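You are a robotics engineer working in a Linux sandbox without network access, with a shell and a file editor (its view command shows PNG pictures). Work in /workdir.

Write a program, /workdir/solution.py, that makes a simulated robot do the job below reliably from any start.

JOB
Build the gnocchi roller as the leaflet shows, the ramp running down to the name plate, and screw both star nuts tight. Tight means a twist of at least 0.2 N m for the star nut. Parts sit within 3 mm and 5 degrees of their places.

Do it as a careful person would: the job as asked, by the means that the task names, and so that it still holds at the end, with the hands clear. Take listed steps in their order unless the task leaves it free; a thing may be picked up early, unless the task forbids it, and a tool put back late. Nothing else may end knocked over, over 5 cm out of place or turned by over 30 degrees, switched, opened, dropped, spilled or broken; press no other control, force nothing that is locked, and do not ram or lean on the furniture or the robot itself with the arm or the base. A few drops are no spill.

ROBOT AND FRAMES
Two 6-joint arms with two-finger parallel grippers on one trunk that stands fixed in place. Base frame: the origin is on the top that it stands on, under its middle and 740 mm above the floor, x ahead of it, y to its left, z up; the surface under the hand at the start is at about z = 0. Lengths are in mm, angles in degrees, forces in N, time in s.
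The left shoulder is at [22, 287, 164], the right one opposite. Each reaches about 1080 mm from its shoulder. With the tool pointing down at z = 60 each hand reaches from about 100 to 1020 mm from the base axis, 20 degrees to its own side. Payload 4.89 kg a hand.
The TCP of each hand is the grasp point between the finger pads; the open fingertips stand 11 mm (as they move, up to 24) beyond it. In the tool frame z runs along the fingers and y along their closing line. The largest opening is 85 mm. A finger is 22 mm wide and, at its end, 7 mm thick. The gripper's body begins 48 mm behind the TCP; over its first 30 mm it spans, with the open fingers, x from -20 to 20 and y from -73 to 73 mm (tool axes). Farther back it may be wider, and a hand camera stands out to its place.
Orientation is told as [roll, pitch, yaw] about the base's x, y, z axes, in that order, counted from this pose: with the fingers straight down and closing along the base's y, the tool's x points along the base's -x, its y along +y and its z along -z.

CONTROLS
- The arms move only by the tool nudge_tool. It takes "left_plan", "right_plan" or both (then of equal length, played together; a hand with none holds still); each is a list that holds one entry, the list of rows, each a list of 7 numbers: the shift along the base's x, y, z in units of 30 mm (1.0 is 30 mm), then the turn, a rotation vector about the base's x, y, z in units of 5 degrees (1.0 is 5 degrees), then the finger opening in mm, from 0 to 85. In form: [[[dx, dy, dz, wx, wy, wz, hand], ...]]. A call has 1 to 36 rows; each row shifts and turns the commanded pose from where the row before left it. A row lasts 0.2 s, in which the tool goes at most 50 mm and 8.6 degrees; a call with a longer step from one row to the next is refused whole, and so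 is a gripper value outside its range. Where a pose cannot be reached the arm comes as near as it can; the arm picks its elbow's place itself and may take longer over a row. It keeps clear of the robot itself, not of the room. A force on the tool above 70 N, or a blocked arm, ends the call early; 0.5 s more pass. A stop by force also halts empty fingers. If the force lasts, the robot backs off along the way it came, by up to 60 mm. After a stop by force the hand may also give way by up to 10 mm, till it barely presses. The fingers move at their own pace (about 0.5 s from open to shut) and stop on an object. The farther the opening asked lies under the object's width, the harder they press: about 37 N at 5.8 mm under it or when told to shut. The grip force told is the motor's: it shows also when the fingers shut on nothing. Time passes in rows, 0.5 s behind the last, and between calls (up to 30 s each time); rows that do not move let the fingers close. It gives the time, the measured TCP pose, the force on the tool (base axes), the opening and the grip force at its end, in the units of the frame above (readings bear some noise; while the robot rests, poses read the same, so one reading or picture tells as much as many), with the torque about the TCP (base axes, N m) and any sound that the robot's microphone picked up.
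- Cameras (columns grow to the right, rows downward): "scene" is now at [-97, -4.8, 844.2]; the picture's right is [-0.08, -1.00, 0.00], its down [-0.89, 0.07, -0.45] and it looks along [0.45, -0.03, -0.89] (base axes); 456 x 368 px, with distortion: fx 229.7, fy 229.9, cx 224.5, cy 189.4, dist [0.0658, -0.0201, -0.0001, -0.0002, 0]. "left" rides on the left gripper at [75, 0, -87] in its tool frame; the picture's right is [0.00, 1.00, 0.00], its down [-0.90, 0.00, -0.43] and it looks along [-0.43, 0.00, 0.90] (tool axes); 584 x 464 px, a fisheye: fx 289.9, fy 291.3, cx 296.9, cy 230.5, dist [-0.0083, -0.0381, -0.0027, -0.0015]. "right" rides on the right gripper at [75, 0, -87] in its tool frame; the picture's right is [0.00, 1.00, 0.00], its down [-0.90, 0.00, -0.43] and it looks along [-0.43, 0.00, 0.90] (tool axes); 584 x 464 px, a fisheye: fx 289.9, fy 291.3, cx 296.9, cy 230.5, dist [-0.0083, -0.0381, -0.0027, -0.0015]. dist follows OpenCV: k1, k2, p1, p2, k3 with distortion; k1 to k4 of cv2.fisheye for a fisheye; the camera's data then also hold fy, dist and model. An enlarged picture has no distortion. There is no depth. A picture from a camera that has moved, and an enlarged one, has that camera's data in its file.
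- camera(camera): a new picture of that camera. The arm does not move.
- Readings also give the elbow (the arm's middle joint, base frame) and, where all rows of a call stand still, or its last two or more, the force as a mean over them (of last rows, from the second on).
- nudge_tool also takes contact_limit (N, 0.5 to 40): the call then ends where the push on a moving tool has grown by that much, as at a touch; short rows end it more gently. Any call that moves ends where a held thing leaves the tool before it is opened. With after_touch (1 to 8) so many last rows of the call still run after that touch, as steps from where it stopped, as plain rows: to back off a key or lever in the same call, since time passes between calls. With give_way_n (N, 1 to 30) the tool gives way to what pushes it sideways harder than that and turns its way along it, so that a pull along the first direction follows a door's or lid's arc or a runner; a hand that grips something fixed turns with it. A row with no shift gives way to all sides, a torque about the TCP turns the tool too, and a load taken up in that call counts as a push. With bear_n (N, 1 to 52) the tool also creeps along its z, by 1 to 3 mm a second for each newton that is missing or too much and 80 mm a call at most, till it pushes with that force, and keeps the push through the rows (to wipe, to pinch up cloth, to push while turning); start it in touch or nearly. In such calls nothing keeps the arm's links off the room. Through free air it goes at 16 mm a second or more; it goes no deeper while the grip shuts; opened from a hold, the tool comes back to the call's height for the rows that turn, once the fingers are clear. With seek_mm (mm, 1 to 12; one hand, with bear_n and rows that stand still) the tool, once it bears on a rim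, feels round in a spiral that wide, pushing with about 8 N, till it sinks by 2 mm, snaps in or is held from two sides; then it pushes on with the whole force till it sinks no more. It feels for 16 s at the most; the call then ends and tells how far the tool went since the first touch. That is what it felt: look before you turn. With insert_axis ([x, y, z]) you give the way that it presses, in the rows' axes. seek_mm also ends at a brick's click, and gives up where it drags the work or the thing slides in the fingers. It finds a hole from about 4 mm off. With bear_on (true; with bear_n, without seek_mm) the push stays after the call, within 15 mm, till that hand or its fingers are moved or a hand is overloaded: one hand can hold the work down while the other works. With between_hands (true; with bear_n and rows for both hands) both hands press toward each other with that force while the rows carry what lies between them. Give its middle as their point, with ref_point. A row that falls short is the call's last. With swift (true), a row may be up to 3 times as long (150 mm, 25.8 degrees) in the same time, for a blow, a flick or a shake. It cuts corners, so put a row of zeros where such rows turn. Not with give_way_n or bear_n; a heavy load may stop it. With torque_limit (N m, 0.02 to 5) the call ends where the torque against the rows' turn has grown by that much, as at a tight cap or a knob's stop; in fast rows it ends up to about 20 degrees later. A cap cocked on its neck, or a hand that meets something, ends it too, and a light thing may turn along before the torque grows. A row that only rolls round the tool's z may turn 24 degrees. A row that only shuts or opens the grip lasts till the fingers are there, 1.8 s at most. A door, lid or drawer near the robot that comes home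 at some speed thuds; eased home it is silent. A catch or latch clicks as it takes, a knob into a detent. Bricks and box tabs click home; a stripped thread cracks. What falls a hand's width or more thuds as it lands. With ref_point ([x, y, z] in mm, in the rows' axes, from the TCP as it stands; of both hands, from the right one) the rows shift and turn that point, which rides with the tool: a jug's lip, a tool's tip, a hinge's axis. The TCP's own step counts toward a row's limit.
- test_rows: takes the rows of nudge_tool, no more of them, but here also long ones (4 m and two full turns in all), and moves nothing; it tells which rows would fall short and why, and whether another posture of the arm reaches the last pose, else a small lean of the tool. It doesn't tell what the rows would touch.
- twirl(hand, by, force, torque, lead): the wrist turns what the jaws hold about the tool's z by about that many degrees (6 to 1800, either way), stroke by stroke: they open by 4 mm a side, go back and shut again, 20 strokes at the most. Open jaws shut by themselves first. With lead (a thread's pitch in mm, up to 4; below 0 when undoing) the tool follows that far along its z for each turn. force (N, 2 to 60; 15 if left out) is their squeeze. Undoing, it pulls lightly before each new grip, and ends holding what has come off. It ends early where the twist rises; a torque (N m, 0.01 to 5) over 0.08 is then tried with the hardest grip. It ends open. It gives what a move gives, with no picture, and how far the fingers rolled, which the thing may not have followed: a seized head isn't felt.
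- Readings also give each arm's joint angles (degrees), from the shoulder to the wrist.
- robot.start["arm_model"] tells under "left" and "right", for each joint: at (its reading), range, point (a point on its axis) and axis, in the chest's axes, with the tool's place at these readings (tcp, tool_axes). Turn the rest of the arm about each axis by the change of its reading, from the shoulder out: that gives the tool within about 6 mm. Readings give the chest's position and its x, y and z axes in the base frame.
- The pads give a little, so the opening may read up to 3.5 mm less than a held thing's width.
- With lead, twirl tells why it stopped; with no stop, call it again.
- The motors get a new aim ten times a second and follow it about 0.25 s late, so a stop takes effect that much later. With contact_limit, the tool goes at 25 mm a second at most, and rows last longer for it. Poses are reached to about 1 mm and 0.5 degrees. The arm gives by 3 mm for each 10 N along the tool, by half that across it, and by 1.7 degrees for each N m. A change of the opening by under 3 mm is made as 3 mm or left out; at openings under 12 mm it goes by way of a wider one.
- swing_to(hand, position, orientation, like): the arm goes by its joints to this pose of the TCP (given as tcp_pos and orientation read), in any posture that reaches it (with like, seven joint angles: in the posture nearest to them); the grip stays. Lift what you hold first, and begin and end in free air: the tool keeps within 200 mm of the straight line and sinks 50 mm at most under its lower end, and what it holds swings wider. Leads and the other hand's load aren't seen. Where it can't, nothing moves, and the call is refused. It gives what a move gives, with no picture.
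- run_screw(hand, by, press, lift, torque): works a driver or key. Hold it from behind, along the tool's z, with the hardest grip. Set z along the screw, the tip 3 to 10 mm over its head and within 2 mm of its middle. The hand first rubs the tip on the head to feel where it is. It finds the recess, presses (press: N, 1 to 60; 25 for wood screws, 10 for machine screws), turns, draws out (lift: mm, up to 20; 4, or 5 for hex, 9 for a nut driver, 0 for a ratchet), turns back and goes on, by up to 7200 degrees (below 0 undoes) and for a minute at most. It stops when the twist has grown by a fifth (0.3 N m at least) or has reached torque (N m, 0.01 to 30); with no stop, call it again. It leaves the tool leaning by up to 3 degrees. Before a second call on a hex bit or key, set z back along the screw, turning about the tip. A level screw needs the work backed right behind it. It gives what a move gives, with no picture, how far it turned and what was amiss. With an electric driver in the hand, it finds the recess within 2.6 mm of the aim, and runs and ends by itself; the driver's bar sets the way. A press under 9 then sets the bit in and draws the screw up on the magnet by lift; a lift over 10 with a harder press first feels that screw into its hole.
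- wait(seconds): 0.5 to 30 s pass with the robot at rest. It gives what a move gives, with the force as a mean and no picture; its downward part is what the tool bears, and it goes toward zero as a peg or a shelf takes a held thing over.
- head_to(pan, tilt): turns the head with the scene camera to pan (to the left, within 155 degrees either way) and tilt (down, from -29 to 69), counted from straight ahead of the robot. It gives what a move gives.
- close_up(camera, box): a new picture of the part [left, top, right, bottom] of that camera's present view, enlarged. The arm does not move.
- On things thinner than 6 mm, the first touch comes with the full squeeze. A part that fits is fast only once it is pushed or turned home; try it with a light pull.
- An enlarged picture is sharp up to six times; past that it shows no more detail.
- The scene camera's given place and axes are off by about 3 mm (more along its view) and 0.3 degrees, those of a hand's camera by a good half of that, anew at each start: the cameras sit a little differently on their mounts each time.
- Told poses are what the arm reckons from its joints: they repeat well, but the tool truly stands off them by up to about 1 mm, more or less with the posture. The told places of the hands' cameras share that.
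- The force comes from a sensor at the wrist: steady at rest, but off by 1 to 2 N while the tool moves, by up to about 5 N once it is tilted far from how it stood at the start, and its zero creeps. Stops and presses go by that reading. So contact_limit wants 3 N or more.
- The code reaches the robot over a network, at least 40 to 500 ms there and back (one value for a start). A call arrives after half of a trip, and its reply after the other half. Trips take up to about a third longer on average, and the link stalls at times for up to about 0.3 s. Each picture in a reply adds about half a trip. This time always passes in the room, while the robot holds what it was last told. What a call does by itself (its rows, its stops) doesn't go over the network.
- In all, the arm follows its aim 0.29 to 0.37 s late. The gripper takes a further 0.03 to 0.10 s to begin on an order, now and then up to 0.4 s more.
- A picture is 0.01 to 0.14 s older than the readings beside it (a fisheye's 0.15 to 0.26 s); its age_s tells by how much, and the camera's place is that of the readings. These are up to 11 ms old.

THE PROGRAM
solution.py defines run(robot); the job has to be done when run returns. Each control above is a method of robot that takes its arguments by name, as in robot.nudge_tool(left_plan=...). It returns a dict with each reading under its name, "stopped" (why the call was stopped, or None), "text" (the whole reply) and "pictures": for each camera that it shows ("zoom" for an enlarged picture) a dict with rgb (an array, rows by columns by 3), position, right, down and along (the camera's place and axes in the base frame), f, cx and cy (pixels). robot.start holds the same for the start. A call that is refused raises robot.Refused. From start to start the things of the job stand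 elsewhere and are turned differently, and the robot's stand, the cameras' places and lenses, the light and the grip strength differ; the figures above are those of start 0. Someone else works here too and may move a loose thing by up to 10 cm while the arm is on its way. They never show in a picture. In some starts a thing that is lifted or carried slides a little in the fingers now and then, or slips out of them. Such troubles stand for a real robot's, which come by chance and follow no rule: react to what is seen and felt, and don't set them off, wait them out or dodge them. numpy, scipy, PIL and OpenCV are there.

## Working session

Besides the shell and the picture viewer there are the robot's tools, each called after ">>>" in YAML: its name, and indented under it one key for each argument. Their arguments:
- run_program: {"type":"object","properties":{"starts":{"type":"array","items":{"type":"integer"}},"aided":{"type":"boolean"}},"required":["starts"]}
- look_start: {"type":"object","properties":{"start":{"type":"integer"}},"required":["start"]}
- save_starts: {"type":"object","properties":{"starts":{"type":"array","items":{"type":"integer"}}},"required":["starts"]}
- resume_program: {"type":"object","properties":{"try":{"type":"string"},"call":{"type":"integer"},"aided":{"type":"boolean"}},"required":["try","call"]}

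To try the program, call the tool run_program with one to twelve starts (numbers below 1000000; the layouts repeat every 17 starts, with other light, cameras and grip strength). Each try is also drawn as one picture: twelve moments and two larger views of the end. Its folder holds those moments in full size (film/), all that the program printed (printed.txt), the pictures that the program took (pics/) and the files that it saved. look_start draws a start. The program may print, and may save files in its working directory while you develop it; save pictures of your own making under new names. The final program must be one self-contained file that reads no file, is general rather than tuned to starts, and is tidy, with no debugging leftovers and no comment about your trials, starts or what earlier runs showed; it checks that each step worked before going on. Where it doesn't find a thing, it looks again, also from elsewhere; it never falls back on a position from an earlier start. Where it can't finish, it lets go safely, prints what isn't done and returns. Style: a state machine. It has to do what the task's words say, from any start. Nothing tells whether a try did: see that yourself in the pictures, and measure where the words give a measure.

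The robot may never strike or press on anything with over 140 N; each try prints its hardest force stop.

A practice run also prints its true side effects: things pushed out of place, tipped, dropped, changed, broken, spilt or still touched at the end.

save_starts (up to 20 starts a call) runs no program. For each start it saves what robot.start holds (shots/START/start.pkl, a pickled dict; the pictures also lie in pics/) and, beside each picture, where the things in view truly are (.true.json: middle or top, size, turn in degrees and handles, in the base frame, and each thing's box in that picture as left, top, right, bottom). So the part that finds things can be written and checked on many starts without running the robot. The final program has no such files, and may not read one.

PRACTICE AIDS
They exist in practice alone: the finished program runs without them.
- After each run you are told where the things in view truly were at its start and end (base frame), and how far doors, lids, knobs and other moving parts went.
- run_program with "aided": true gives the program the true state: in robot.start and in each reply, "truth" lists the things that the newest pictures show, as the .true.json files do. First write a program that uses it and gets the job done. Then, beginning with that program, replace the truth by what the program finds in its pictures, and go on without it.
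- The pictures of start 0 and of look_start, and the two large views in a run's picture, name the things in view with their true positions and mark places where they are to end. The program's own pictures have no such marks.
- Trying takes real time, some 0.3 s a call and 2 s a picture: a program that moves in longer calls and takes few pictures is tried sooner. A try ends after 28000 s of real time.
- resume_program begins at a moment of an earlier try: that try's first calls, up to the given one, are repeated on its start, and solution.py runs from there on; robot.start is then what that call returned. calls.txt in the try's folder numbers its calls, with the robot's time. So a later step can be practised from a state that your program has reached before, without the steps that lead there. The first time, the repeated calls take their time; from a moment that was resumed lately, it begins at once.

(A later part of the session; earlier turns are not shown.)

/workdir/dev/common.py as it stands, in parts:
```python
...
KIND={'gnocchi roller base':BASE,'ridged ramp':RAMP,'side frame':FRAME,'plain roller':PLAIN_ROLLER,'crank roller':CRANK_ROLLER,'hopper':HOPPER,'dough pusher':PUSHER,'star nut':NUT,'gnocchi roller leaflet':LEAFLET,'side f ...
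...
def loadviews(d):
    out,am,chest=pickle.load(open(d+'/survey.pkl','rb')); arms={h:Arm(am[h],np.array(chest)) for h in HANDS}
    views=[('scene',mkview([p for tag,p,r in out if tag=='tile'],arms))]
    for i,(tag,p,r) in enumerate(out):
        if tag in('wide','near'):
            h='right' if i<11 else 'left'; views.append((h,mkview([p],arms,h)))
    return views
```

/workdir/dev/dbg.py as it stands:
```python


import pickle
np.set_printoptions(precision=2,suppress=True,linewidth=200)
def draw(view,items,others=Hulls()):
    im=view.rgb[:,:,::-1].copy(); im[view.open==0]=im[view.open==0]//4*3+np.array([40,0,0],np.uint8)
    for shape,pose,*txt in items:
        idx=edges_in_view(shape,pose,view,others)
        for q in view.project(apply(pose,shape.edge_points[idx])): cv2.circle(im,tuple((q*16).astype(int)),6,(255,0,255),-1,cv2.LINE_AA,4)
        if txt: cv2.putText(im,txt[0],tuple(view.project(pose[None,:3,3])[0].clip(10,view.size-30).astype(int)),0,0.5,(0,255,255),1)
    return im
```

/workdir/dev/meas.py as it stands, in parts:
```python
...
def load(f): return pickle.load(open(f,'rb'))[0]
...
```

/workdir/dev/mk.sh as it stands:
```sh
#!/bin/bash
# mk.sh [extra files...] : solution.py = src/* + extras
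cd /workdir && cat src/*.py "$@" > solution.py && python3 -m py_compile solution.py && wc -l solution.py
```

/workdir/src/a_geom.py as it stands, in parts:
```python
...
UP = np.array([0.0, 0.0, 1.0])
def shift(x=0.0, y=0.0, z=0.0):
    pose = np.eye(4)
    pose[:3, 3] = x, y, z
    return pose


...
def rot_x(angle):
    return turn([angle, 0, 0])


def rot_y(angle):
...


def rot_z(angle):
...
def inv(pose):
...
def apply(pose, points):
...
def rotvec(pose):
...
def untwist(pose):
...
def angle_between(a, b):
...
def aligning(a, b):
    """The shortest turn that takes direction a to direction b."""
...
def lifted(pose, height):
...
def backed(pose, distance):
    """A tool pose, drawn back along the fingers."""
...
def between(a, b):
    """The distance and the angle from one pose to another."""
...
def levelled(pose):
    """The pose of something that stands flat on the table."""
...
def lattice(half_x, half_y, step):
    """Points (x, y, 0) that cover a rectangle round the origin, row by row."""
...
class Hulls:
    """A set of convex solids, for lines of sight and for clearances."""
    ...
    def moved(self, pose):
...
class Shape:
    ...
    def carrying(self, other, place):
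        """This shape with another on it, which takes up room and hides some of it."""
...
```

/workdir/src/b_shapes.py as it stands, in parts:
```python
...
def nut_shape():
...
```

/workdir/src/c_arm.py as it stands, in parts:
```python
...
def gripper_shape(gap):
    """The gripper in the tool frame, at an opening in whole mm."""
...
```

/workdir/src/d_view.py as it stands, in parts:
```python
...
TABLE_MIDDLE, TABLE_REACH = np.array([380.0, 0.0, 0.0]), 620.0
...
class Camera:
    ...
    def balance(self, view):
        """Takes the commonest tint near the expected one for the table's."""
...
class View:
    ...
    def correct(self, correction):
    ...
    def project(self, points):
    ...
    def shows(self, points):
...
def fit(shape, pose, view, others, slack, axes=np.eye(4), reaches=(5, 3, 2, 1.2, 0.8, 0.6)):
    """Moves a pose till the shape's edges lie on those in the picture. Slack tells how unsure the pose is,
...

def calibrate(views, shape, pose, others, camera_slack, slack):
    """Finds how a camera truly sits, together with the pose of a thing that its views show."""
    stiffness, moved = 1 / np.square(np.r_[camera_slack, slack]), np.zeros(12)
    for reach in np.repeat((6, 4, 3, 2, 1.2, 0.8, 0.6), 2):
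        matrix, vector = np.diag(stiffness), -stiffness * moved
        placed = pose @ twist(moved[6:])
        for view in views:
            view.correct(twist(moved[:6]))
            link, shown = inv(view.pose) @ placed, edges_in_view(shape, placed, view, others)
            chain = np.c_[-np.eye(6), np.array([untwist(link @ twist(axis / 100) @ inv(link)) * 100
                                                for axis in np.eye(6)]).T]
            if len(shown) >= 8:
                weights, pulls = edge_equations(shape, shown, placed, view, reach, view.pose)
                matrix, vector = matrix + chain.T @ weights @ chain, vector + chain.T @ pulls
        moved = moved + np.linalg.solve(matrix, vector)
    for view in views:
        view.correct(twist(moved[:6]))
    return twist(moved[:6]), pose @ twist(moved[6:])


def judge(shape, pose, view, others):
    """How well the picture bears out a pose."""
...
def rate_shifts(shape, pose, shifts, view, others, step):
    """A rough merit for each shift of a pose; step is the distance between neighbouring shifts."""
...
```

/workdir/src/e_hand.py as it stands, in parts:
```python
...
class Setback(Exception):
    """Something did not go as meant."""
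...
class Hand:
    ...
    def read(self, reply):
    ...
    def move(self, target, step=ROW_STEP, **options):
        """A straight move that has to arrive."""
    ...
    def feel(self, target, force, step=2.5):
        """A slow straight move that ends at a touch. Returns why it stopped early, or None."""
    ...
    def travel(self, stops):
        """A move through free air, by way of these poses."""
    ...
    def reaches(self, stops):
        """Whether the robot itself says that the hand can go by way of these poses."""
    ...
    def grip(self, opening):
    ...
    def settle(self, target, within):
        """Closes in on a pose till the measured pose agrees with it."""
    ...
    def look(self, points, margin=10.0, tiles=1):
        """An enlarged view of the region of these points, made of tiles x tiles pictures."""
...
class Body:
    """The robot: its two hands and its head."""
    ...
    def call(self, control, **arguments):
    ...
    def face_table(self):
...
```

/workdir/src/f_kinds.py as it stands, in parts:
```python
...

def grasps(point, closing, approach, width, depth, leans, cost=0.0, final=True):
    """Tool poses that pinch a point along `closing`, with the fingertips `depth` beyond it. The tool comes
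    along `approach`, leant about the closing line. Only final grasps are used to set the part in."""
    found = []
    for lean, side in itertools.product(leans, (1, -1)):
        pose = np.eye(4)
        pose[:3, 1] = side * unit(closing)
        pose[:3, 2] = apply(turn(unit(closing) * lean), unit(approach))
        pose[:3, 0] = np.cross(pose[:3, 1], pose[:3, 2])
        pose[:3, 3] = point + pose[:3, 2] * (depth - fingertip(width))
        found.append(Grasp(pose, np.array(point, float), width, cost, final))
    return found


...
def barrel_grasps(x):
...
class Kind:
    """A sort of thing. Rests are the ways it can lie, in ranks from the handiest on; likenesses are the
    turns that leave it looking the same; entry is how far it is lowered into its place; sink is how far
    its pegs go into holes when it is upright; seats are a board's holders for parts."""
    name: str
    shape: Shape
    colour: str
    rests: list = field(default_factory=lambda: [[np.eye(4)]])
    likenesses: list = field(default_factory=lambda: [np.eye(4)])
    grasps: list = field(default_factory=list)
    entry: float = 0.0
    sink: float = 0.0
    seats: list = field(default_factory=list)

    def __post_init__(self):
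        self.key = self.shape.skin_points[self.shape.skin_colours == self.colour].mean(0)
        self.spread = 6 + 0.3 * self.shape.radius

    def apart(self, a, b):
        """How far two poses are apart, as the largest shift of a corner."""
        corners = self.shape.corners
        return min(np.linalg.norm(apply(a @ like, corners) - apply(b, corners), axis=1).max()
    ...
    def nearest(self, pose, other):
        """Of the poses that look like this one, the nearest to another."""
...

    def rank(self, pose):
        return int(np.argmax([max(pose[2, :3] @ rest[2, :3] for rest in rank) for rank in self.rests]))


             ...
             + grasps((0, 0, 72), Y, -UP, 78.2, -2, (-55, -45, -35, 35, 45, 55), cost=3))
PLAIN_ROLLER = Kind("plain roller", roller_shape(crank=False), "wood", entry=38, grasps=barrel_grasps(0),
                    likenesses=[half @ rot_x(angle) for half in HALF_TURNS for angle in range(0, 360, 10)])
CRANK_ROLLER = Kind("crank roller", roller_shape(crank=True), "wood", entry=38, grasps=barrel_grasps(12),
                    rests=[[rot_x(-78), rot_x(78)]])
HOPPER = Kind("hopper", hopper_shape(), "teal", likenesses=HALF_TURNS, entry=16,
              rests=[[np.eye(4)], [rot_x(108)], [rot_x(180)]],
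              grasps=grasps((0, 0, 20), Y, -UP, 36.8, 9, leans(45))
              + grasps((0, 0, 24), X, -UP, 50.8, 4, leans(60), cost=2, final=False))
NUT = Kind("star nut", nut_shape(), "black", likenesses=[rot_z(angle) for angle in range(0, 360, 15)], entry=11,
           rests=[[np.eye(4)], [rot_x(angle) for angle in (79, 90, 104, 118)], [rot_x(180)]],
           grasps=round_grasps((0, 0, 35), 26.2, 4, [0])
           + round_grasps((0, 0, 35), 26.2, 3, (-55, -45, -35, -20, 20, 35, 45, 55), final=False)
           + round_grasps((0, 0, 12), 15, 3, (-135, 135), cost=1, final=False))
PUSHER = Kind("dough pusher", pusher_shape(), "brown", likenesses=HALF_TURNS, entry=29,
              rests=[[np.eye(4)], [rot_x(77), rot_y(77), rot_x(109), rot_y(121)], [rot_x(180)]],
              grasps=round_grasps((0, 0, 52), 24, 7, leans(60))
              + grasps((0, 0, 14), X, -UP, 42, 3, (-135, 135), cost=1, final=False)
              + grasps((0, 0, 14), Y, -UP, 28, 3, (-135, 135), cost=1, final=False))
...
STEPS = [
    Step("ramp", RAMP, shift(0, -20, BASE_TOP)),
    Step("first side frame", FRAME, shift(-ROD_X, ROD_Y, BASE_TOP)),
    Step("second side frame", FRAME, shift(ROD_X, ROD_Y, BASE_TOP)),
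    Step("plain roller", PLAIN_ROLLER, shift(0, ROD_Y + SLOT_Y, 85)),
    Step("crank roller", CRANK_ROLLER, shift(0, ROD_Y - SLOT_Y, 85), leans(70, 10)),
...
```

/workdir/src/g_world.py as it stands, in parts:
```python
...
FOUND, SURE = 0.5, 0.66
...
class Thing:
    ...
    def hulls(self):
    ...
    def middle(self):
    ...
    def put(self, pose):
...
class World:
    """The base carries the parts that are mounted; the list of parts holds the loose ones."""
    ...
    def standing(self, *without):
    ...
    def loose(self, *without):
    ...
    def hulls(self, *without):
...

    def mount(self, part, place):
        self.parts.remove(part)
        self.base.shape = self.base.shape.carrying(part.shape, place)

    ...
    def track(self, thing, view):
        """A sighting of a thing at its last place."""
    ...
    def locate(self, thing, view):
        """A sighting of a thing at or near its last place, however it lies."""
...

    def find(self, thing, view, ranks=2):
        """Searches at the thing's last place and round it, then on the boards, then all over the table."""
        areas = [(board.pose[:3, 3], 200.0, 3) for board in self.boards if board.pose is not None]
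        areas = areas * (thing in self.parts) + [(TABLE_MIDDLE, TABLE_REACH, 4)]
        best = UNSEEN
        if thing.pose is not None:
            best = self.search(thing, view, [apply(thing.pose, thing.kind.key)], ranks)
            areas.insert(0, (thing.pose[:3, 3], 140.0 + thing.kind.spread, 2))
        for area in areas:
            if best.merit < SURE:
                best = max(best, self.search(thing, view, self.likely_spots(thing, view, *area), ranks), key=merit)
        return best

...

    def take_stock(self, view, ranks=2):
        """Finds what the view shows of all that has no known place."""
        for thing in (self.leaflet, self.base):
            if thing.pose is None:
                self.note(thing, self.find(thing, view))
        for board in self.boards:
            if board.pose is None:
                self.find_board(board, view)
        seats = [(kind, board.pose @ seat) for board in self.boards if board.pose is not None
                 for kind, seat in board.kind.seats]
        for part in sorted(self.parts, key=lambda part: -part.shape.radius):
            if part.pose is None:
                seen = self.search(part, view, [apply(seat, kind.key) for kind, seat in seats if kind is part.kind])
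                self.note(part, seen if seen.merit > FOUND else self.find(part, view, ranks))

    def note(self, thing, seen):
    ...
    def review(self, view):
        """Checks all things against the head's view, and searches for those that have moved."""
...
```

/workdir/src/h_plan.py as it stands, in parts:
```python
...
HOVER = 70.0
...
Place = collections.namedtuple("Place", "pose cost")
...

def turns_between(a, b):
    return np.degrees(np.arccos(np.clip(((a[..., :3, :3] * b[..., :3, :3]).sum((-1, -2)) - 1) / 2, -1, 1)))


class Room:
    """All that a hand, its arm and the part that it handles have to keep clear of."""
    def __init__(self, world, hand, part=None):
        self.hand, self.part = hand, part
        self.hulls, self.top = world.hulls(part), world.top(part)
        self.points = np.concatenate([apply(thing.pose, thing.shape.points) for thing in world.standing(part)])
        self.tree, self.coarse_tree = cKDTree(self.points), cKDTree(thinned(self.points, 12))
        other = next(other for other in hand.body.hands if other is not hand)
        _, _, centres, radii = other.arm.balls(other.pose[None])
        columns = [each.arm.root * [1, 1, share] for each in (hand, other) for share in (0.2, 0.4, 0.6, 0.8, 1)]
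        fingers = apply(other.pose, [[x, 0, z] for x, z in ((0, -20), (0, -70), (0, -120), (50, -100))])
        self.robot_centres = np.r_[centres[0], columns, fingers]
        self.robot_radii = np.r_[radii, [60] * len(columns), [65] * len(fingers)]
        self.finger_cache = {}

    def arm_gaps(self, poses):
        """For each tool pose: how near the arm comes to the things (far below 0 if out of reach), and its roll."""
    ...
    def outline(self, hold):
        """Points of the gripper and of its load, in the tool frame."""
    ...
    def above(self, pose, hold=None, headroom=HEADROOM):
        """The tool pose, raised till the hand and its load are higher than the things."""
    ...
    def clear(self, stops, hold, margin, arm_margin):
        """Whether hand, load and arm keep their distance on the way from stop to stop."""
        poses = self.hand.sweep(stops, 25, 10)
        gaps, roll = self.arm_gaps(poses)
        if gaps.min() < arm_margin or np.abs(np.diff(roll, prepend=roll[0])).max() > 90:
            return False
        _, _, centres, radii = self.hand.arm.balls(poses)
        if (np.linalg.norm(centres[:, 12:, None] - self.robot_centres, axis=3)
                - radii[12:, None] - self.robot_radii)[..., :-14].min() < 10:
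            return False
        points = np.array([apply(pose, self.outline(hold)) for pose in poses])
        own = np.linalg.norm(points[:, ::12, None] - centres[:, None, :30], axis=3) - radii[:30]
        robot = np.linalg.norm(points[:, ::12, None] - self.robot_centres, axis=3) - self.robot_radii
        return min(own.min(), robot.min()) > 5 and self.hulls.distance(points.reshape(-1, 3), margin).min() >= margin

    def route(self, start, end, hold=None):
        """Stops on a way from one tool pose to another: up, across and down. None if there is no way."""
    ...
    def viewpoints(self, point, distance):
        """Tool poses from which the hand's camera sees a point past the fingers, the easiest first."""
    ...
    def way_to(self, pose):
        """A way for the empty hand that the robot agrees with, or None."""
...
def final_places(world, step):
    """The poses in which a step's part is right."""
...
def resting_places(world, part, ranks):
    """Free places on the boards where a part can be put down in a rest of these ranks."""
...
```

```bash
cd /workdir; python3 - <<'E'
def sub(f,a,b):
    s=open(f).read(); assert s.count(a)==1,(f,a,s.count(a)); open(f,'w').write(s.replace(a,b))
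F,G,H='src/f_kinds.py','src/g_world.py','src/h_plan.py'
sub(H,'''        columns = [each.arm.root * [1, 1, share] for each in (hand, other) for share in (0.2, 0.4, 0.6, 0.8, 1)]
        fingers = apply(other.pose, [[x, 0, z] for x, z in ((0, -20), (0, -70), (0, -120), (50, -100))])
        self.robot_centres = np.r_[centres[0], columns, fingers]
        self.robot_radii = np.r_[radii, [60] * len(columns), [65] * len(fingers)]
''','''        gripper = apply(other.pose, [[0, 0, -20], [0, 0, -70], [0, 0, -120], [50, 0, -100]])
        self.other_arm = np.r_[centres[0], gripper], np.r_[radii, [60] * len(gripper)]
        self.columns = np.array([each.arm.root * [1, 1, share] for each in (hand, other) for share in (0.2, 0.6, 1)])
''')
sub(H,'''        if (np.linalg.norm(centres[:, 12:, None] - self.robot_centres, axis=3)
                - radii[12:, None] - self.robot_radii)[..., :-14].min() < 10:
            return False
        points = np.array([apply(pose, self.outline(hold)) for pose in poses])
        own = np.linalg.norm(points[:, ::12, None] - centres[:, None, :30], axis=3) - radii[:30]
        robot = np.linalg.norm(points[:, ::12, None] - self.robot_centres, axis=3) - self.robot_radii
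        return min(own.min(), robot.min()) > 5 and self.hulls.distance(points.reshape(-1, 3), margin).min() >= margin
''','''        outline = self.outline(hold)
        points = np.array([apply(pose, outline) for pose in poses])
        few, upper_arm = points[:, ::12], slice(0, len(radii) // 2)
        robot_gap = min((ball_gaps(centres, *self.other_arm) - radii).min(), ball_gaps(few, *self.other_arm).min(),
                        ball_gaps(few, self.columns, 60).min(),
                        ball_gaps(few, centres[:, None, upper_arm], radii[upper_arm]).min())
        return robot_gap > 8 and self.hulls.distance(points.reshape(-1, 3), margin).min() >= margin
''')
sub(H,'''def turns_between(''','''def ball_gaps(points, centres, radii):
    return (np.linalg.norm(points[..., None, :] - centres, axis=-1) - radii).min(-1)


def turns_between(''')
sub(F,'''    its pegs go into holes when it is upright; seats are a board's holders for parts."""''',
'''    its pegs go into holes when it is upright; it may turn freely about its axis, if it has one; seats are
    a board's holders for parts."""''')
sub(F,'    seats: list = field(default_factory=list)\n','    axis: np.ndarray = None\n    seats: list = field(default_factory=list)\n')
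sub(F,'entry=38, grasps=barrel_grasps(0),','entry=38, axis=X, grasps=barrel_grasps(0),')
sub(F,'entry=38, grasps=barrel_grasps(12),','entry=38, axis=X, grasps=barrel_grasps(12),')
sub(F,'NUT = Kind("star nut", nut_shape(), "black", likenesses=[rot_z(angle) for angle in range(0, 360, 15)], entry=11,',
 'NUT = Kind("star nut", nut_shape(), "black", entry=11, axis=UP,\n           likenesses=[rot_z(angle) for angle in range(0, 360, 15)],')
sub(F,'''    def rank(self, pose):''','''    def offset(self, pose, place):
        """How a pose is off a place: sideways, upward, and by what angle."""
        error = inv(place) @ self.nearest(pose, place)
        angle = np.linalg.norm(rotvec(error)) if self.axis is None else angle_between(error[:3, :3] @ self.axis, self.axis)
        return np.hypot(*error[:2, 3]), error[2, 3], angle

    def rank(self, pose):''')
sub(G,'''    def take_stock(self, view, ranks=2):
        """Finds what the view shows of all that has no known place."""
        for thing in (self.leaflet, self.base):
            if thing.pose is None:
                self.note(thing, self.find(thing, view))
''','''    def find_landmarks(self, view):
        for thing in (self.leaflet, self.base):
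            if thing.pose is None:
                self.note(thing, self.find(thing, view))

    def take_stock(self, view, ranks=2):
        """Finds what the view shows of all that has no known place."""
        self.find_landmarks(view)
''')
sub(G,'''    def find(self, thing''','''    def pick_out(self, thing, view, poses, slack):
        """The best sighting of a thing that should be close to one of these poses."""
        others = self.hulls(thing)
        poses = sorted(poses, key=lambda pose: -judge(thing.shape, pose, view, others).merit)
        return max((fit(thing.shape, pose, view, others, slack) for pose in poses[:3]), key=merit)

    def find(self, thing''')
E
cat > src/i_job.py <<'E'


# ---------------------------------------------------------------- the job

SQUEEZE = 10.0
PITCH, TIGHT = 1.25, 0.3
PATIENCE = 12


class State(enum.Enum):
    """Each state is run by the method of Job that it names."""
    START = "start"
    CALIBRATE = "calibrate"
    SURVEY = "survey"
    FIND = "find"
    CHOOSE = "choose"
    INSPECT = "inspect"
    APPROACH = "approach"
    GRASP = "grasp"
    CARRY = "carry"
    INSERT = "insert"
    SET_DOWN = "set_down"
    SCREW = "screw"
    RELEASE = "release"
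    VERIFY = "verify"
    RECOVER = "recover"
    FINISH = "finish"
    GIVE_UP = "give_up"
    DONE = None


class Job:
    def __init__(self, robot):
        self.robot, self.body, self.world = robot, Body(robot), World()
        self.steps = list(STEPS)
        self.calibrated = False
        self.hand = None    # the hand that is at work; the other one is parked
        self.part = None    # the part that it deals with
        self.plan = None
        self.seat = None    # where on the base the plan takes the part; None if it is only put down
        self.hold = None    # the part's pose in the tool frame, while it is held
        self.tight = False
        self.setbacks = self.misses = 0

    def run(self):
        state = State.START
        while state is not State.DONE:
            try:
                state = getattr(self, state.value)()
            except (Setback, self.robot.Refused) as reason:
                print(f"Setback in {state.name}: {reason}")
                self.setbacks += 1
                state = State.RECOVER if self.setbacks < PATIENCE else State.GIVE_UP

    @property
    def step(self):
        return self.steps[0]

    # ---- getting about

    def room(self):
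        return Room(self.world, self.hand, None if self.hold is None else self.part)

    def go(self, pose):
        stops = self.room().route(self.hand.pose, pose, self.hold)
        if stops is None:
            raise Setback("there is no clear way")
        self.hand.travel(stops)

    def go_to_see(self, point, distance, turned=0.0):
        """Takes the hand's camera over a point, the hand turned by at least so much. Tells whether it could."""
        room = self.room()
        for pose in room.viewpoints(point, distance):
            stops = between(pose, self.hand.pose)[1] >= turned and room.way_to(pose)
            if stops:
                self.hand.travel(stops)
                return True
        return False

    def park(self):
        if self.hand:
            park = PARKS[self.hand.name]
            way_up = [lifted(self.hand.pose, max(0, 450 - self.hand.pose[2, 3])), park]
            self.hand.travel(self.room().route(self.hand.pose, park) or way_up)
            self.hand = None

    def use(self, hand):
        if hand is not self.hand:
            self.park()
            self.hand = hand

    def hands_for(self, point):
        """Both hands, the one that sees a point more easily first."""
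        def strain(hand):
            room = Room(self.world, hand)
            return room.strain(np.array(room.viewpoints(point, 250) + [np.eye(4)])).min()
        return sorted(self.body.hands, key=lambda hand: strain(hand) + np.linalg.norm(hand.arm.root - point) / 300)

    def send_to_see(self, point, distance):
        for hand in self.hands_for(point):
            self.use(hand)
            if self.go_to_see(point, distance):
                return True
        return False

    # ---- looking

    def expect(self, thing, view):
        seen = self.world.locate(thing, view)
        if seen.merit < FOUND:
            raise Setback(f"the {thing.kind.name} is not where it was")
        thing.put(seen.pose)

    def examine(self, margin):
        """Measures the part and what stands round it with the hand's camera."""
        world, part = self.world, self.part
        view = self.hand.look(part.corners, margin)
        for thing in world.standing(part, world.leaflet, world.mast):
            if thing.hulls.distance(part.corners, 80.0).min() < 60:
                seen = world.track(thing, view)
                if thing in world.parts and seen.seen > 0.6:
                    seen = world.locate(thing, view)
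                if seen.edges > 0.55 and seen.seen > (0.1 if thing in world.boards else 0.4):
                    thing.put(seen.pose)
        self.expect(part, view)

    def holding(self):
        return self.hold is not None and self.hand.gap > self.plan.grasp.width - 0.6 * SQUEEZE

    def measure_hold(self, view):
        """Finds where the part sits in the fingers; it may have slid along them or turned between them."""
        tool, shape = self.hand.pose, self.part.shape
        if not self.holding():
            raise Setback("the part has left the fingers")
        seen = fit(shape, tool @ self.hold, view, Hulls(), [2, 1, 2, 1, 2, 1], tool)
        if seen.merit < 0.7:
            pivot, shifts = apply(self.hold, self.plan.grasp.point), lattice(15, 15, 2.5)[:, [0, 2, 1]] @ tool[:3, :3].T
            candidates = []
            for angle in range(-40, 41, 4):
                pose = tool @ shift(*pivot) @ rot_y(angle) @ shift(*-pivot) @ self.hold
                merits = rate_shifts(shape, pose, shifts, view, Hulls(), 2.5)
                candidates.append((merits.max(), shift(*shifts[merits.argmax()]) @ pose))
            for _, pose in sorted(candidates, key=lambda candidate: -candidate[0])[:5]:
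                other = fit(shape, pose, view, Hulls(), [4, 1, 4, 1, 4, 1], tool)
                seen = other if other.merit > seen.merit + 0.04 else seen
        if seen.merit > 0.35:
            self.hold = inv(tool) @ seen.pose
        self.part.pose = tool @ self.hold

    def sight_seat(self):
        """Measures the held part and the base in one picture. Returns the tool pose that seats the part."""
        base = self.world.base
        view = self.hand.look(np.r_[base.corners, apply(self.hand.pose @ self.hold, self.part.shape.corners)])
        self.measure_hold(view)
        seen = self.world.locate(base, view)
        if seen.merit < 0.45:
            seen = self.world.find(base, self.hand.look(base.corners, 200, tiles=2))
        if seen.merit < 0.45:
            raise Setback("the base is not where it was")
        base.put(seen.pose)
        place = base.pose @ self.seat
        if self.step.kind is PUSHER:
            expected = base.pose @ next(step.place for step in STEPS if step.kind is HOPPER)
            hopper = fit(HOPPER.shape, expected, view, self.part.hulls, [1, 1, 0.3, 0.2, 0.2, 1.5], reaches=(2, 1.2, 0.8))
            place = hopper.pose @ inv(expected) @ place
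        return place @ inv(self.hold)

    def sight_seated(self):
        """Measures the base, and the part as it sits at its place. Tells whether the picture showed it."""
        world, part = self.world, self.part
        view = self.hand.look(np.r_[world.base.corners, part.corners])
        seen = world.track(world.base, view)
        if seen.merit > FOUND:
            world.base.put(seen.pose)
        place = world.base.pose @ self.step.place
        if part.kind is NUT:
            poses = [lifted(place, height) @ rot_z(spin) for height in np.arange(0, 12, 1.5) for spin in (0, 20, 40)]
            seen = world.pick_out(part, view, poses, [0.7, 0.7, 2, 1, 1, 15])
        else:
            spin_slack = 1.5 if part.kind.axis is None else 8
            poses = [part.pose] + [place @ rot_x(spin) for spin in self.step.spins]
            seen = world.pick_out(part, view, poses, [1.5, 1.5, 2, spin_slack, spin_slack, 1.5])
        if seen.merit > FOUND:
            part.put(seen.pose)
        return seen.merit > FOUND

    def offset(self, part):
        return part.kind.offset(part.pose, self.world.base.pose @ self.step.place)

    def on_rod(self, part):
        sideways, upward, angle = self.offset(part)
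        return part.kind is NUT and sideways < 3 and upward < 10 and angle < 8

    def seated(self, part):
        sideways, upward, angle = self.offset(part)
        return sideways < 3.5 and abs(upward) < 2.2 and angle < 3.5 and (self.tight or part.kind is not NUT)

    # ---- planning

    def candidates(self):
        """The loose parts that would do for the step; a nut that is on its rod already has no rival."""
        parts = [part for part in self.world.loose() if part.kind is self.step.kind]
        return [part for part in parts if self.on_rod(part)] or parts

    def lost(self):
        return self.world.leaflet.pose is None or self.world.base.pose is None or (
            self.calibrated and not self.candidates())

    def best_plan(self, hands, final):
        """The cheapest plan that takes a part to its place, or else only to a handier rest."""
        plans = []
        for part in self.candidates():
            grasps = [grasp for grasp in part.kind.grasps if grasp.final or not final]
            if self.on_rod(part):
                places = [Place(part.pose, 0.0)]
            elif final:
                places = final_places(self.world, self.step)
            else:
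                places = resting_places(self.world, part, range(max(1, part.kind.rank(part.pose))))
            plans += [Room(self.world, hand, part).plan(grasps, places) for hand in hands if places]
        return min(filter(None, plans), key=lambda plan: plan.cost, default=None)

    def plan_onward(self, final):
        """A plan for the part as it is held now."""
        self.part.pose = self.hand.pose @ self.hold
        places = final_places(self.world, self.step) if final else resting_places(
            self.world, self.part, range(len(self.part.kind.rests)))
        grasp = self.plan.grasp._replace(pose=inv(self.hold))
        return self.room().plan([grasp], places, holding=True) if places else None

    def adopt(self, plan, final):
        self.use(plan.hand)
        self.plan, self.part = plan, plan.part
        self.seat = inv(self.world.base.pose) @ plan.place if final else None

    # ---- the states

    def start(self):
        """Lifts both hands out of the head's view and finds the base and the leaflet."""
        for hand in self.body.hands:
            hand.move(lifted(hand.pose, max(0, 520 - hand.pose[2, 3])))
            hand.travel([PARKS[hand.name]])
        self.body.face_table()
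        view = self.body.survey()
        self.body.camera.balance(view)
        self.world.leaflet.pose = self.world.base.pose = None
        self.world.find_landmarks(view)
        return State.FIND if self.lost() else State.CALIBRATE

    def calibrate(self):
        """Sights the base from two sides with each hand, then with the head, to learn how the cameras sit."""
        base, others = self.world.base, self.world.hulls(self.world.base)
        for hand in self.body.hands:
            self.use(hand)
            views = []
            for turned in (0, 115):
                if self.go_to_see(base.middle, 260, turned):
                    views.append(hand.look(base.corners, 25))
                    hand.camera.balance(views[-1])
                    self.expect(base, views[-1])
            correction, base.pose = calibrate(views, base.shape, levelled(base.pose), others,
                                              (1.2, 1.2, 2, 0.12, 0.12, 0.12), (5, 5, 0.3, 0.1, 0.1, 3))
            if any(judge(base.shape, base.pose, view, others).merit < FOUND for view in views):
                raise Setback("the views of the base do not agree")
            hand.camera.correction = correction
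        self.park()
        view = self.body.survey()
        seen = self.world.locate(base, view)
        if seen.merit < FOUND or between(seen.pose, base.pose)[0] > 20:
            raise Setback("the head does not see the base where the hands did")
        self.body.camera.correction = align(view, base.shape, seen.pose, base.pose)
        self.calibrated, self.world.leaflet.pose, self.setbacks = True, None, 0
        self.world.take_stock(view)
        return State.FIND if self.lost() else State.CHOOSE

    def survey(self):
        """Checks from above that all things stand where they did."""
        self.park()
        self.plan = None
        self.world.review(self.body.survey())
        return State.FIND if self.lost() else State.CHOOSE

    def find(self):
        """Looks over the table with the hands' cameras for what the head did not find."""
        for spot in sorted(TABLE_MIDDLE + lattice(200, 450, 200)[::2], key=lambda spot: np.linalg.norm(spot - TABLE_MIDDLE)):
            if self.send_to_see(spot, 430):
                view = self.hand.look(spot[None], 400, tiles=2)
                if self.calibrated:
                    self.world.take_stock(view, ranks=3)
                else:
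                    self.world.find_landmarks(view)
                if not self.lost():
                    return State.CHOOSE if self.calibrated else State.CALIBRATE
        self.setbacks += PATIENCE // 3
        raise Setback("something that is needed is nowhere to be seen")

    def choose(self):
        """Picks a part, a hand and a grasp. A part that lies badly is first put down in a better way."""
        staging = self.plan is not None and self.seat is None
        for final in (True, False):
            if final or staging or not self.hand:
                plan = self.best_plan([self.hand] if self.hand else self.body.hands, final)
                if plan and (plan.cost < 14 or not self.hand or staging):
                    self.adopt(plan, final)
                    return State.APPROACH
        if self.hand:
            self.park()
            return State.CHOOSE
        return State.INSPECT

    def inspect(self):
        """Takes a closer look at a part that there seems to be no way to handle."""
        self.setbacks += 2
        parts = self.candidates()
        self.part, self.plan = parts[self.setbacks // 2 % len(parts)], None
        if self.setbacks >= PATIENCE or not self.send_to_see(self.part.middle, 270):
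            raise Setback(f"there is no way to handle the {self.part.kind.name}")
        self.examine(60)
        return State.CHOOSE

    def approach(self):
        """Looks at the part from above the things, and again from close by."""
        hand, part, grasp = self.hand, self.part, self.plan.grasp
        hand.opening, planned = self.plan.opening, part.pose
        for high in (True, False):
            hover = backed(part.pose @ grasp.pose, HOVER)
            self.go(self.room().above(hover) if high else hover)
            self.examine(70 if high else 35)
            distance, angle = between(planned, part.pose)
            if distance > 15 or angle > 15:
                self.setbacks += 1
                return State.CHOOSE
        if self.seated(part):
            return State.VERIFY
        room, pick = Room(self.world, hand, part), part.pose @ grasp.pose
        fingers = room.fingers(pick, grasp.width)
        if not np.isfinite(fingers.cost) or not hand.reaches([pick]):
            self.setbacks += 1
            return State.CHOOSE
        hand.opening = fingers.opening
        return State.GRASP

    def grasp(self):
        hand, grasp = self.hand, self.plan.grasp
        pick = self.part.pose @ grasp.pose
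        hand.move(backed(pick, HOVER - 10))
        hand.settle(backed(pick, 40), 0.5)
        stopped = hand.feel(pick, 8, step=4)
        if between(hand.pose, pick)[0] > 3:
            raise Setback(f"the fingers did not get round the part: {stopped}")
        hand.grip(grasp.width - SQUEEZE)
        if abs(hand.gap - grasp.width) > 4:
            raise Setback(f"the fingers shut to {hand.gap:.0f} mm instead of {grasp.width:.0f}")
        hold = inv(hand.pose) @ self.part.pose
        self.hold, self.misses = shift(y=-apply(hold, grasp.point)[1]) @ hold, 0
        return State.SCREW if self.on_rod(self.part) else State.CARRY

    def carry(self):
        """Lifts the part and takes it over its place."""
        hand = self.hand
        if hand.pose[2, 3] < self.room().above(hand.pose, self.hold)[2, 3] - 25:
            stopped = hand.feel(lifted(hand.pose, 25), 20, step=5)
            if stopped:
                raise Setback(stopped)
        place = self.plan.place if self.seat is None else self.world.base.pose @ self.seat
        self.go(self.room().above(place @ inv(self.hold), self.hold))
        return State.SET_DOWN if self.seat is None else State.INSERT

    def line_up(self, sight, height):
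        """Brings the part to this height over its place, by what sight() measures. Returns the tool's goal."""
        hand = self.hand
        for _ in range(6):
            goal = sight()
            hover = lifted(goal, height)
            distance, angle = between(hand.pose, hover)
            if distance < 2.5 and angle < 1.5:
                return goal
            over = lifted(hover, max(0, hand.pose[2, 3] - hover[2, 3]))
            distance, angle = between(hand.pose, over)
            if distance > 15 or angle > 10:
                self.go(self.room().above(goal, self.hold))
                continue
            room = self.room()
            if not np.isfinite(room.fingers(goal, self.plan.grasp.width).cost + room.strain(goal[None])[0]):
                raise Setback("the hand would not fit at the place with the part held so")
            hand.settle(over, 0.7)
            stopped = hand.feel(hover, 10, step=5)
            if stopped:
                raise Setback(stopped)
        raise Setback("the part does not come to rest over its place")

    def insert(self):
        """Lowers the part into its place, by feel."""
        hand, kind = self.hand, self.part.kind
        goal = self.line_up(self.sight_seat, kind.entry + 10)
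        hand.settle(lifted(goal, kind.entry + 3), 0.3)
        hand.feel(lifted(goal, -3), 8)
        short = hand.pose[2, 3] - goal[2, 3]
        if not self.holding():
            raise Setback("the part has left the fingers")
        if kind is NUT and 2 < short < 9.5:
            return State.SCREW
        if kind is not NUT and (short < 2.5 or short < kind.entry / 3 and self.misses):
            return State.RELEASE
        raise Setback(f"the part stopped {short:.1f} mm above its place")

    def set_down(self):
        """Stands the part on a board, to take it anew."""
        def sight():
            self.measure_hold(self.hand.look(apply(self.hand.pose @ self.hold, self.part.shape.corners), 20))
            return self.plan.place @ inv(self.hold)

        goal = self.line_up(sight, 12)
        self.hand.settle(lifted(goal, 5), 0.5)
        self.hand.feel(lifted(goal, -6), 4, step=1.2)
        if self.hand.pose[2, 3] > goal[2, 3] + 4:
            raise Setback("something is in the way under the part")
        return State.RELEASE

    def screw(self):
        """Twirls the nut down its rod till the twist says that it is tight."""
        hand, nut = self.hand, self.part
        nut.pose, self.hold, self.tight = hand.pose @ self.hold, None, False
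        for _ in range(8):
            reply = self.body.call("twirl", hand=hand.name, by=1080, force=15, torque=TIGHT, lead=PITCH)
            hand.opening = hand.gap
            if not self.sight_seated() or not self.on_rod(nut):
                raise Setback("the nut is not on its rod")
            if "torque asked" in (reply["stopped"] or "") and self.offset(nut)[1] < 2.2:
                self.tight = True
                return State.RELEASE
            place = lifted(self.world.base.pose @ self.step.place, self.offset(nut)[1])
            upright = aligning(hand.pose[:3, 2], -UP) @ shift(*-hand.pose[:3, 3]) @ hand.pose
            hand.settle(shift(*apply(place, self.plan.grasp.pose[:3, 3])) @ upright, 0.5)
        raise Setback("the nut does not get tight")

    def release(self):
        hand = self.hand
        if self.hold is not None:
            self.part.pose = hand.pose @ self.hold
        fingers = Room(self.world, hand, self.part).fingers(hand.pose, self.plan.grasp.width)
        self.hold = None
        hand.grip(fingers.opening or self.plan.release)
        stopped = hand.feel(backed(hand.pose, 60), 12, step=5)
        if stopped:
            raise Setback(stopped)
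        return State.VERIFY

    def verify(self):
        """Checks that the part stands as it was put."""
        part, self.plan = self.part, None
        if self.seat is None:
            self.examine(40)
            self.setbacks += 1
            return State.CHOOSE
        for attempt in range(3):
            if attempt and not self.go_to_see(part.middle, 230, turned=55):
                break
            if self.sight_seated() and self.seated(part):
                print(f"The {self.step.name} is in place.")
                self.world.mount(part, self.step.place @ part.kind.spun(inv(self.world.base.pose) @ part.pose))
                self.steps.pop(0)
                self.setbacks, self.tight = 0, False
                return State.SURVEY if self.steps else State.FINISH
        self.examine(60)
        print(f"The {self.step.name} does not sit right.")
        self.setbacks += 1
        return State.CHOOSE

    def recover(self):
        """Goes on with the part if it is still held, and else draws the hand back for a new survey."""
        hand = self.hand
        if self.holding():
            self.misses += 1
            hand.feel(self.room().above(hand.pose, self.hold), 25, step=5)
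            for final in (True, False)[self.seat is None or self.misses > 3:]:
                plan = self.plan_onward(final)
                if plan:
                    self.adopt(plan, final)
                    return State.CARRY
            raise Setback("there is no place for the part that is held")
        if self.hold is not None:
            self.part.pose, self.hold = hand.pose @ self.hold, None
        if hand and hand.pose[2, 3] < self.room().above(hand.pose)[2, 3] + 20:
            hand.grip(max(self.plan.opening if self.plan else 0, hand.gap + 5))
            hand.feel(backed(hand.pose, 50), 15, step=5)
        return State.SURVEY if self.calibrated else State.START

    def finish(self):
        self.park()
        print("The gnocchi roller is built.")
        return State.DONE

    def give_up(self):
        """Puts down what is held, parks the hands and tells what is left."""
        print("Not done: " + ", ".join(step.name for step in self.steps))
        try:
            if self.holding():
                plan = self.plan_onward(final=False)
                if plan:
                    self.go(self.room().above(plan.place @ inv(self.hold), self.hold))
                self.hand.feel(lifted(self.hand.pose, -self.hand.pose[2, 3]), 5, step=4)
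            if self.hand:
                self.hold = None
                self.hand.grip(self.hand.gap + 14)
                self.hand.feel(backed(self.hand.pose, 50), 15, step=5)
            self.park()
        except (Setback, self.robot.Refused) as reason:
            print(f"The hand could not be parked: {reason}")
        return State.DONE


def run(robot):
    Job(robot).run()
E
python3 - <<'E'
def sub(f,a,b):
    s=open(f).read(); assert s.count(a)==1,(f,a,s.count(a)); open(f,'w').write(s.replace(a,b))
J='/workdir/src/i_job.py'
sub(J,"self.world.mount(part, self.step.place @ part.kind.spun(inv(self.world.base.pose) @ part.pose))","self.world.mount(part)")
sub('/workdir/src/g_world.py','''    def mount(self, part, place):
        self.parts.remove(part)
        self.base.shape = self.base.shape.carrying(part.shape, place)''','''    def mount(self, part):
        self.parts.remove(part)
        self.base.shape = self.base.shape.carrying(part.shape, inv(self.base.pose) @ part.pose)''')
sub(J,'''        self.body.camera.correction = align(view, base.shape, seen.pose, base.pose)
''','''        view.correct(inv(view.told) @ shift(*(base.pose - seen.pose)[:3, 3]) @ view.pose)
        self.body.camera.correction, _ = calibrate([view], base.shape, base.pose, others,
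                                                   (3, 3, 4, 0.3, 0.3, 0.3), (0.4, 0.4, 0.3, 0.1, 0.1, 0.1))
''')
sub('/workdir/src/d_view.py','''    stiffness, moved = 1 / np.square(np.r_[camera_slack, slack]), np.zeros(12)
''','''    stiffness, moved = 1 / np.square(np.r_[camera_slack, slack]), np.zeros(12)
    for view in views:
        moved[:6] = untwist(inv(view.told) @ view.pose)
''')
E
dev/mk.sh
```

```text
2056 solution.py
```

```bash
cd /workdir; wc -l src/*; cat > dev/t_plan.py <<'E'
exec(open('/workdir/dev/common.py').read())
TR=pickle.load(open('/workdir/dev/truths.pkl','rb'))
class Stub:
    class Refused(Exception): pass
    def __init__(s,n): s.start=pickle.load(open('/workdir/shots/%s/start.pkl'%n,'rb'))
    def test_rows(s,**k):
        rows=np.array(list(k.values())[0][0]); s.most=max(getattr(s,'most',0),len(rows)); return {'text':'every row is in reach'}
def setup(d):
    j=Job(Stub(d.split('start')[1])); w=j.world; j.calibrated=True
    for h in j.body.hands: h.pose=PARKS[h.name]
    for n,p in TR[d]:
        t=next(t for t in [w.base,w.leaflet,*w.boards,*w.parts] if t.kind is KIND[n] and t.pose is None); t.pose=p
    return j,w
lean=lambda T: round(angle_between(T[:3,2],-UP))
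if __name__=='__main__':
  for d in sorted(TR):
    if len(sys.argv)>1 and d.split('start')[1] not in sys.argv[1:]: continue
    j,w=setup(d); print('==',d[-7:]); tries=0
    while j.steps:
        t0=time.time()
        for final in(True,False):
            p=j.best_plan(j.body.hands,final)
            if p: break
        if not p or tries>3:
            print('  !! no plan',j.step.name,[(c.pose[:3,3],angle_between(c.pose[:3,2],UP)) for c in j.candidates()]); c=j.candidates()[0]; c.pose=w.base.pose@j.step.place; w.mount(c); j.steps.pop(0); tries=0; continue
        r=Room(w,p.hand,p.part); G=p.part.pose@p.grasp.pose; T=p.place@p.grasp.pose; ag,roll=r.arm_gaps(np.array([G,T]))
        rt=r.route(G,T,inv(p.grasp.pose))
        print('  %-8s %s %s c%.1f lean %d>%d open %d/%d fc %.1f/%.1f arm %d/%d roll %d>%d z%d %.1fs'%(j.step.kind.name[:8],'F' if final else 's',p.hand.name[0],p.cost,lean(G),lean(T),p.opening-p.grasp.width,p.release-p.grasp.width,r.fingers(G,p.grasp.width).cost,r.fingers(T,p.grasp.width).cost,*ag.clip(-99,99),*roll,rt[0][2,3],time.time()-t0),flush=True)
        p.part.pose=p.place; tries+=1
        if final: w.mount(p.part); j.steps.pop(0); tries=0
E
export OMP_NUM_THREADS=1 OPENBLAS_NUM_THREADS=1; (timeout 500 python3 dev/t_plan.py 7 > /tmp/p1.txt 2>&1 &  timeout 500 python3 dev/t_plan.py 0 > /tmp/p2.txt 2>&1; wait); cat /tmp/p1.txt /tmp/p2.txt
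```

```text
  288 src/a_geom.py
  124 src/b_shapes.py
  126 src/c_arm.py
  308 src/d_view.py
  138 src/e_hand.py
  131 src/f_kinds.py
  230 src/g_world.py
  195 src/h_plan.py
  516 src/i_job.py
 2056 total
== _start7
  ramp     F r c3.8 lean 0>0 open 8/18 fc 1.9/0.4 arm 99/99 roll -16>144 z189 0.4s
  side fra F r c1.5 lean 0>0 open 18/18 fc 0.0/1.4 arm 99/99 roll -5>-32 z225 0.6s
  side fra F r c1.5 lean 0>0 open 18/18 fc 0.0/1.4 arm 99/99 roll 7>-40 z225 0.3s
  plain ro F l c0.4 lean 1>0 open 17/17 fc 0.0/0.0 arm 99/99 roll 9>-54 z181 0.8s
  crank ro F l c5.2 lean 7>50 open 17/17 fc 0.0/1.5 arm 99/28 roll 2>-74 z181 0.7s
  hopper   F r c2.1 lean 0>0 open 18/18 fc 0.0/0.0 arm 16/99 roll 6>52 z182 0.3s
  star nut F l c0.4 lean 0>0 open 17/17 fc 0.0/0.0 arm 99/99 roll -9>-51 z221 0.5s
  star nut s r c10.6 lean 34>55 open 17/17 fc 0.4/0.0 arm 0/30 roll -25>-138 z209 0.3s
  star nut F r c0.4 lean 0>0 open 17/17 fc 0.0/0.0 arm 44/99 roll 1>49 z234 0.5s
  dough pu F l c5.2 lean 40>45 open 18/18 fc 0.4/0.0 arm 27/38 roll 98>2 z251 0.4s
== _start0
  ramp     F l c3.8 lean 0>0 open 8/18 fc 1.9/0.4 arm 99/99 roll 90>-94 z189 0.5s
  side fra F l c2.3 lean 0>0 open 18/18 fc 0.0/1.4 arm 99/99 roll 91>89 z225 0.9s
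  side fra F l c2.8 lean 15>15 open 18/18 fc 0.0/1.6 arm 99/99 roll 87>80 z225 0.4s
  plain ro F r c0.8 lean 0>0 open 17/17 fc 0.0/0.0 arm 99/99 roll -7>-80 z181 0.6s
  crank ro F l c4.8 lean 5>60 open 17/17 fc 0.0/0.0 arm 99/99 roll 92>-45 z181 0.6s
  hopper   F l c0.2 lean 0>0 open 18/18 fc 0.0/0.0 arm 99/99 roll -8>-1 z182 0.3s
  star nut F r c0.6 lean 0>0 open 17/17 fc 0.0/0.0 arm 99/99 roll -63>-74 z221 0.5s
  star nut s l c6.6 lean 35>55 open 17/17 fc 0.8/0.0 arm 99/43 roll 26>-21 z208 0.4s
  star nut F l c0.2 lean 0>0 open 17/17 fc 0.0/0.0 arm 99/99 roll 5>-1 z234 0.3s
  dough pu F l c0.2 lean 0>0 open 18/18 fc 0.0/0.0 arm 99/99 roll 25>-1 z248 0.3s
```

```bash
cd /workdir; export OMP_NUM_THREADS=1 OPENBLAS_NUM_THREADS=1; (timeout 550 python3 dev/t_plan.py 2 3 4 8 > /tmp/p1.txt 2>&1 &  timeout 550 python3 dev/t_plan.py 9 15 16 > /tmp/p2.txt 2>&1; wait); cat /tmp/p1.txt /tmp/p2.txt | awk '/==|!!|Error|line/ {print; next} {for(i=1;i<=NF;i++) if($i ~ /^c[0-9]/ && substr($i,2)+0>5) print}'
python3 - <<'E'
exec(open('/workdir/dev/common.py').read())
for k in (RAMP,FRAME,PLAIN_ROLLER,CRANK_ROLLER,HOPPER,NUT,PUSHER):
    out=collections.defaultdict(list)
    for g in k.grasps:
        s=gripper_shape(round(g.width)); body=Hulls([x for i,x in enumerate(s.hulls.solids) if i not in(0,6)])
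        d=body.distance(apply(inv(g.pose),k.shape.points)).min()
        pad=Hulls([s.hulls.solids[0],s.hulls.solids[6]]).distance(apply(inv(g.pose),k.shape.points)).min()
        out[(g.width,round(angle_between(g.pose[:3,2],-UP)) if k.axis is not X else g.cost)].append((d,pad))
    print(k.name,' '.join('%s:%.1f/%.1f'%(key,*np.min(v,0)) for key,v in out.items()))
E
```

```text
== _start2
== _start3
  crank ro F l c6.3 lean 7>50 open 17/17 fc 0.0/1.5 arm 43/20 roll -2>-76 z181 0.7s
  !! no plan second star nut [(array([537.77, -96.55,   6.84]), 79.09257492406353)]
== _start4
  !! no plan second star nut [(array([ 548.36, -127.05,   30.2 ]), 117.9589333819566)]
== _start8
  star nut s l c7.7 lean 26>55 open 4/17 fc 2.2/0.0 arm 34/38 roll 31>79 z199 0.7s
  !! no plan second star nut [(array([420.46, 200.24,  30.08]), 115.98991976026757)]
== start15
  star nut s l c7.6 lean 27>55 open 7/17 fc 2.2/0.0 arm 99/99 roll -7>64 z199 1.0s
  !! no plan second star nut [(array([ 541.19, -149.11,   24.3 ]), 78.59527253335612)]
== start16
  crank ro F r c5.4 lean 7>50 open 17/17 fc 0.0/1.5 arm 38/31 roll -53>-107 z181 0.5s
  star nut s r c7.4 lean 35>55 open 17/17 fc 1.1/0.0 arm 99/73 roll -63>17 z208 0.4s
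== _start9
  crank ro F l c6.8 lean 18>60 open 4/17 fc 2.1/0.0 arm 99/99 roll 75>-48 z181 0.7s
ramp (54, 45):-2.5/0.0 (54, 30):1.3/0.0 (54, 15):6.0/0.0 (54, 0):7.0/0.0
side frame (16, 45):0.2/0.0 (16, 30):0.5/0.0 (16, 15):2.7/0.0 (16, 0):7.0/0.0 (78.2, 55):6.3/-0.6 (78.2, 45):6.5/-0.4 (78.2, 35):6.7/-0.3
plain roller (35.4, 0.0):6.7/-0.3 (35.4, 1.3333333333333333):6.7/-0.3 (35.4, 2.3333333333333335):5.5/-0.3
crank roller (35.4, 0.0):6.7/-0.3 (35.4, 1.3333333333333333):5.9/-0.3 (35.4, 2.3333333333333335):-4.6/-0.3
hopper (36.8, 45):3.6/0.1 (36.8, 30):6.2/0.1 (36.8, 15):7.1/0.1 (36.8, 0):7.1/0.1 (50.8, 60):7.1/0.1 (50.8, 45):7.1/0.1 (50.8, 30):7.1/0.1 (50.8, 15):7.1/0.1 (50.8, 0):7.1/0.1
star nut (26.2, 0):7.1/0.1 (26.2, 55):7.1/0.1 (26.2, 45):7.1/0.1 (26.2, 35):7.1/0.1 (26.2, 20):7.1/0.1 (15, 135):7.0/0.0
dough pusher (24, 60):7.7/1.0 (24, 45):8.0/1.0 (24, 30):8.0/1.0 (24, 15):8.0/1.0 (24, 0):8.0/1.0 (42, 135):7.0/0.0 (28, 135):7.0/0.0
```

```bash
cd /workdir; export OMP_NUM_THREADS=1 OPENBLAS_NUM_THREADS=1; cat > /tmp/q.py <<'E'
__name__='x'
exec(open('/workdir/dev/t_plan.py').read())
tiles=[]
for d in sorted(TR):
    if d.split('start')[1] not in('3','4','8','15'): continue
    j,w=setup(d); V=loadviews(d)
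    for p in list(w.parts):
        if p.kind not in(NUT,PUSHER): w.parts.remove(p)
    for n in w.parts:
        if n.kind is NUT and n.pose[2,2]<0.9:
            b=min(w.boards,key=lambda b:np.linalg.norm(b.middle-n.middle)); L=inv(b.pose)@n.pose
            print(d[-7:],'in board frame bottom',L[:3,3].round(),'top',apply(L,[0,0,42]).round(),'world axis',n.pose[:3,2])
            r=Room(w,j.body.hands[1],n); out=[]
            for g in NUT.grasps:
                G=n.pose@g.pose
                if lean(G)<STEEPEST: out.append((round(r.gap(gripper_shape(round(g.width)),[G]),1),round(r.gap(gripper_shape(round(g.width)+6),[G]),1),g.width,lean(G),round(angle_between(g.pose[:3,2],-UP))))
            print('  ',sorted(set(out))[::-1][:7])
            best=max(V,key=lambda v:v[1].shows(n.middle[None])[0]*v[1].focal/np.linalg.norm(v[1].eye-n.middle))[1]
            q=best.project(n.middle[None])[0]; s=55*best.focal/np.linalg.norm(best.eye-n.middle)
            tiles.append(cv2.resize(cv2.getRectSubPix(best.rgb[:,:,::-1].copy(),(int(2*s),int(2*s)),tuple(map(float,q))),(300,300)))
cv2.imwrite('/workdir/view/a.png',np.hstack(tiles))
E
rm -f view/a.png; python3 /tmp/q.py
```

```text
Traceback (most recent call last):
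  File "/tmp/q.py", line 6, in <module>
    j,w=setup(d); V=loadviews(d)
                    ~~~~~~~~~^^^
  File "<string>", line 17, in loadviews
  File "<string>", line 6, in mkview
TypeError: View.__init__() takes 3 positional arguments but 4 were given
```

View /workdir/view/a.png

```text
The path /workdir/view/a.png does not exist. Please provide a valid path.
```

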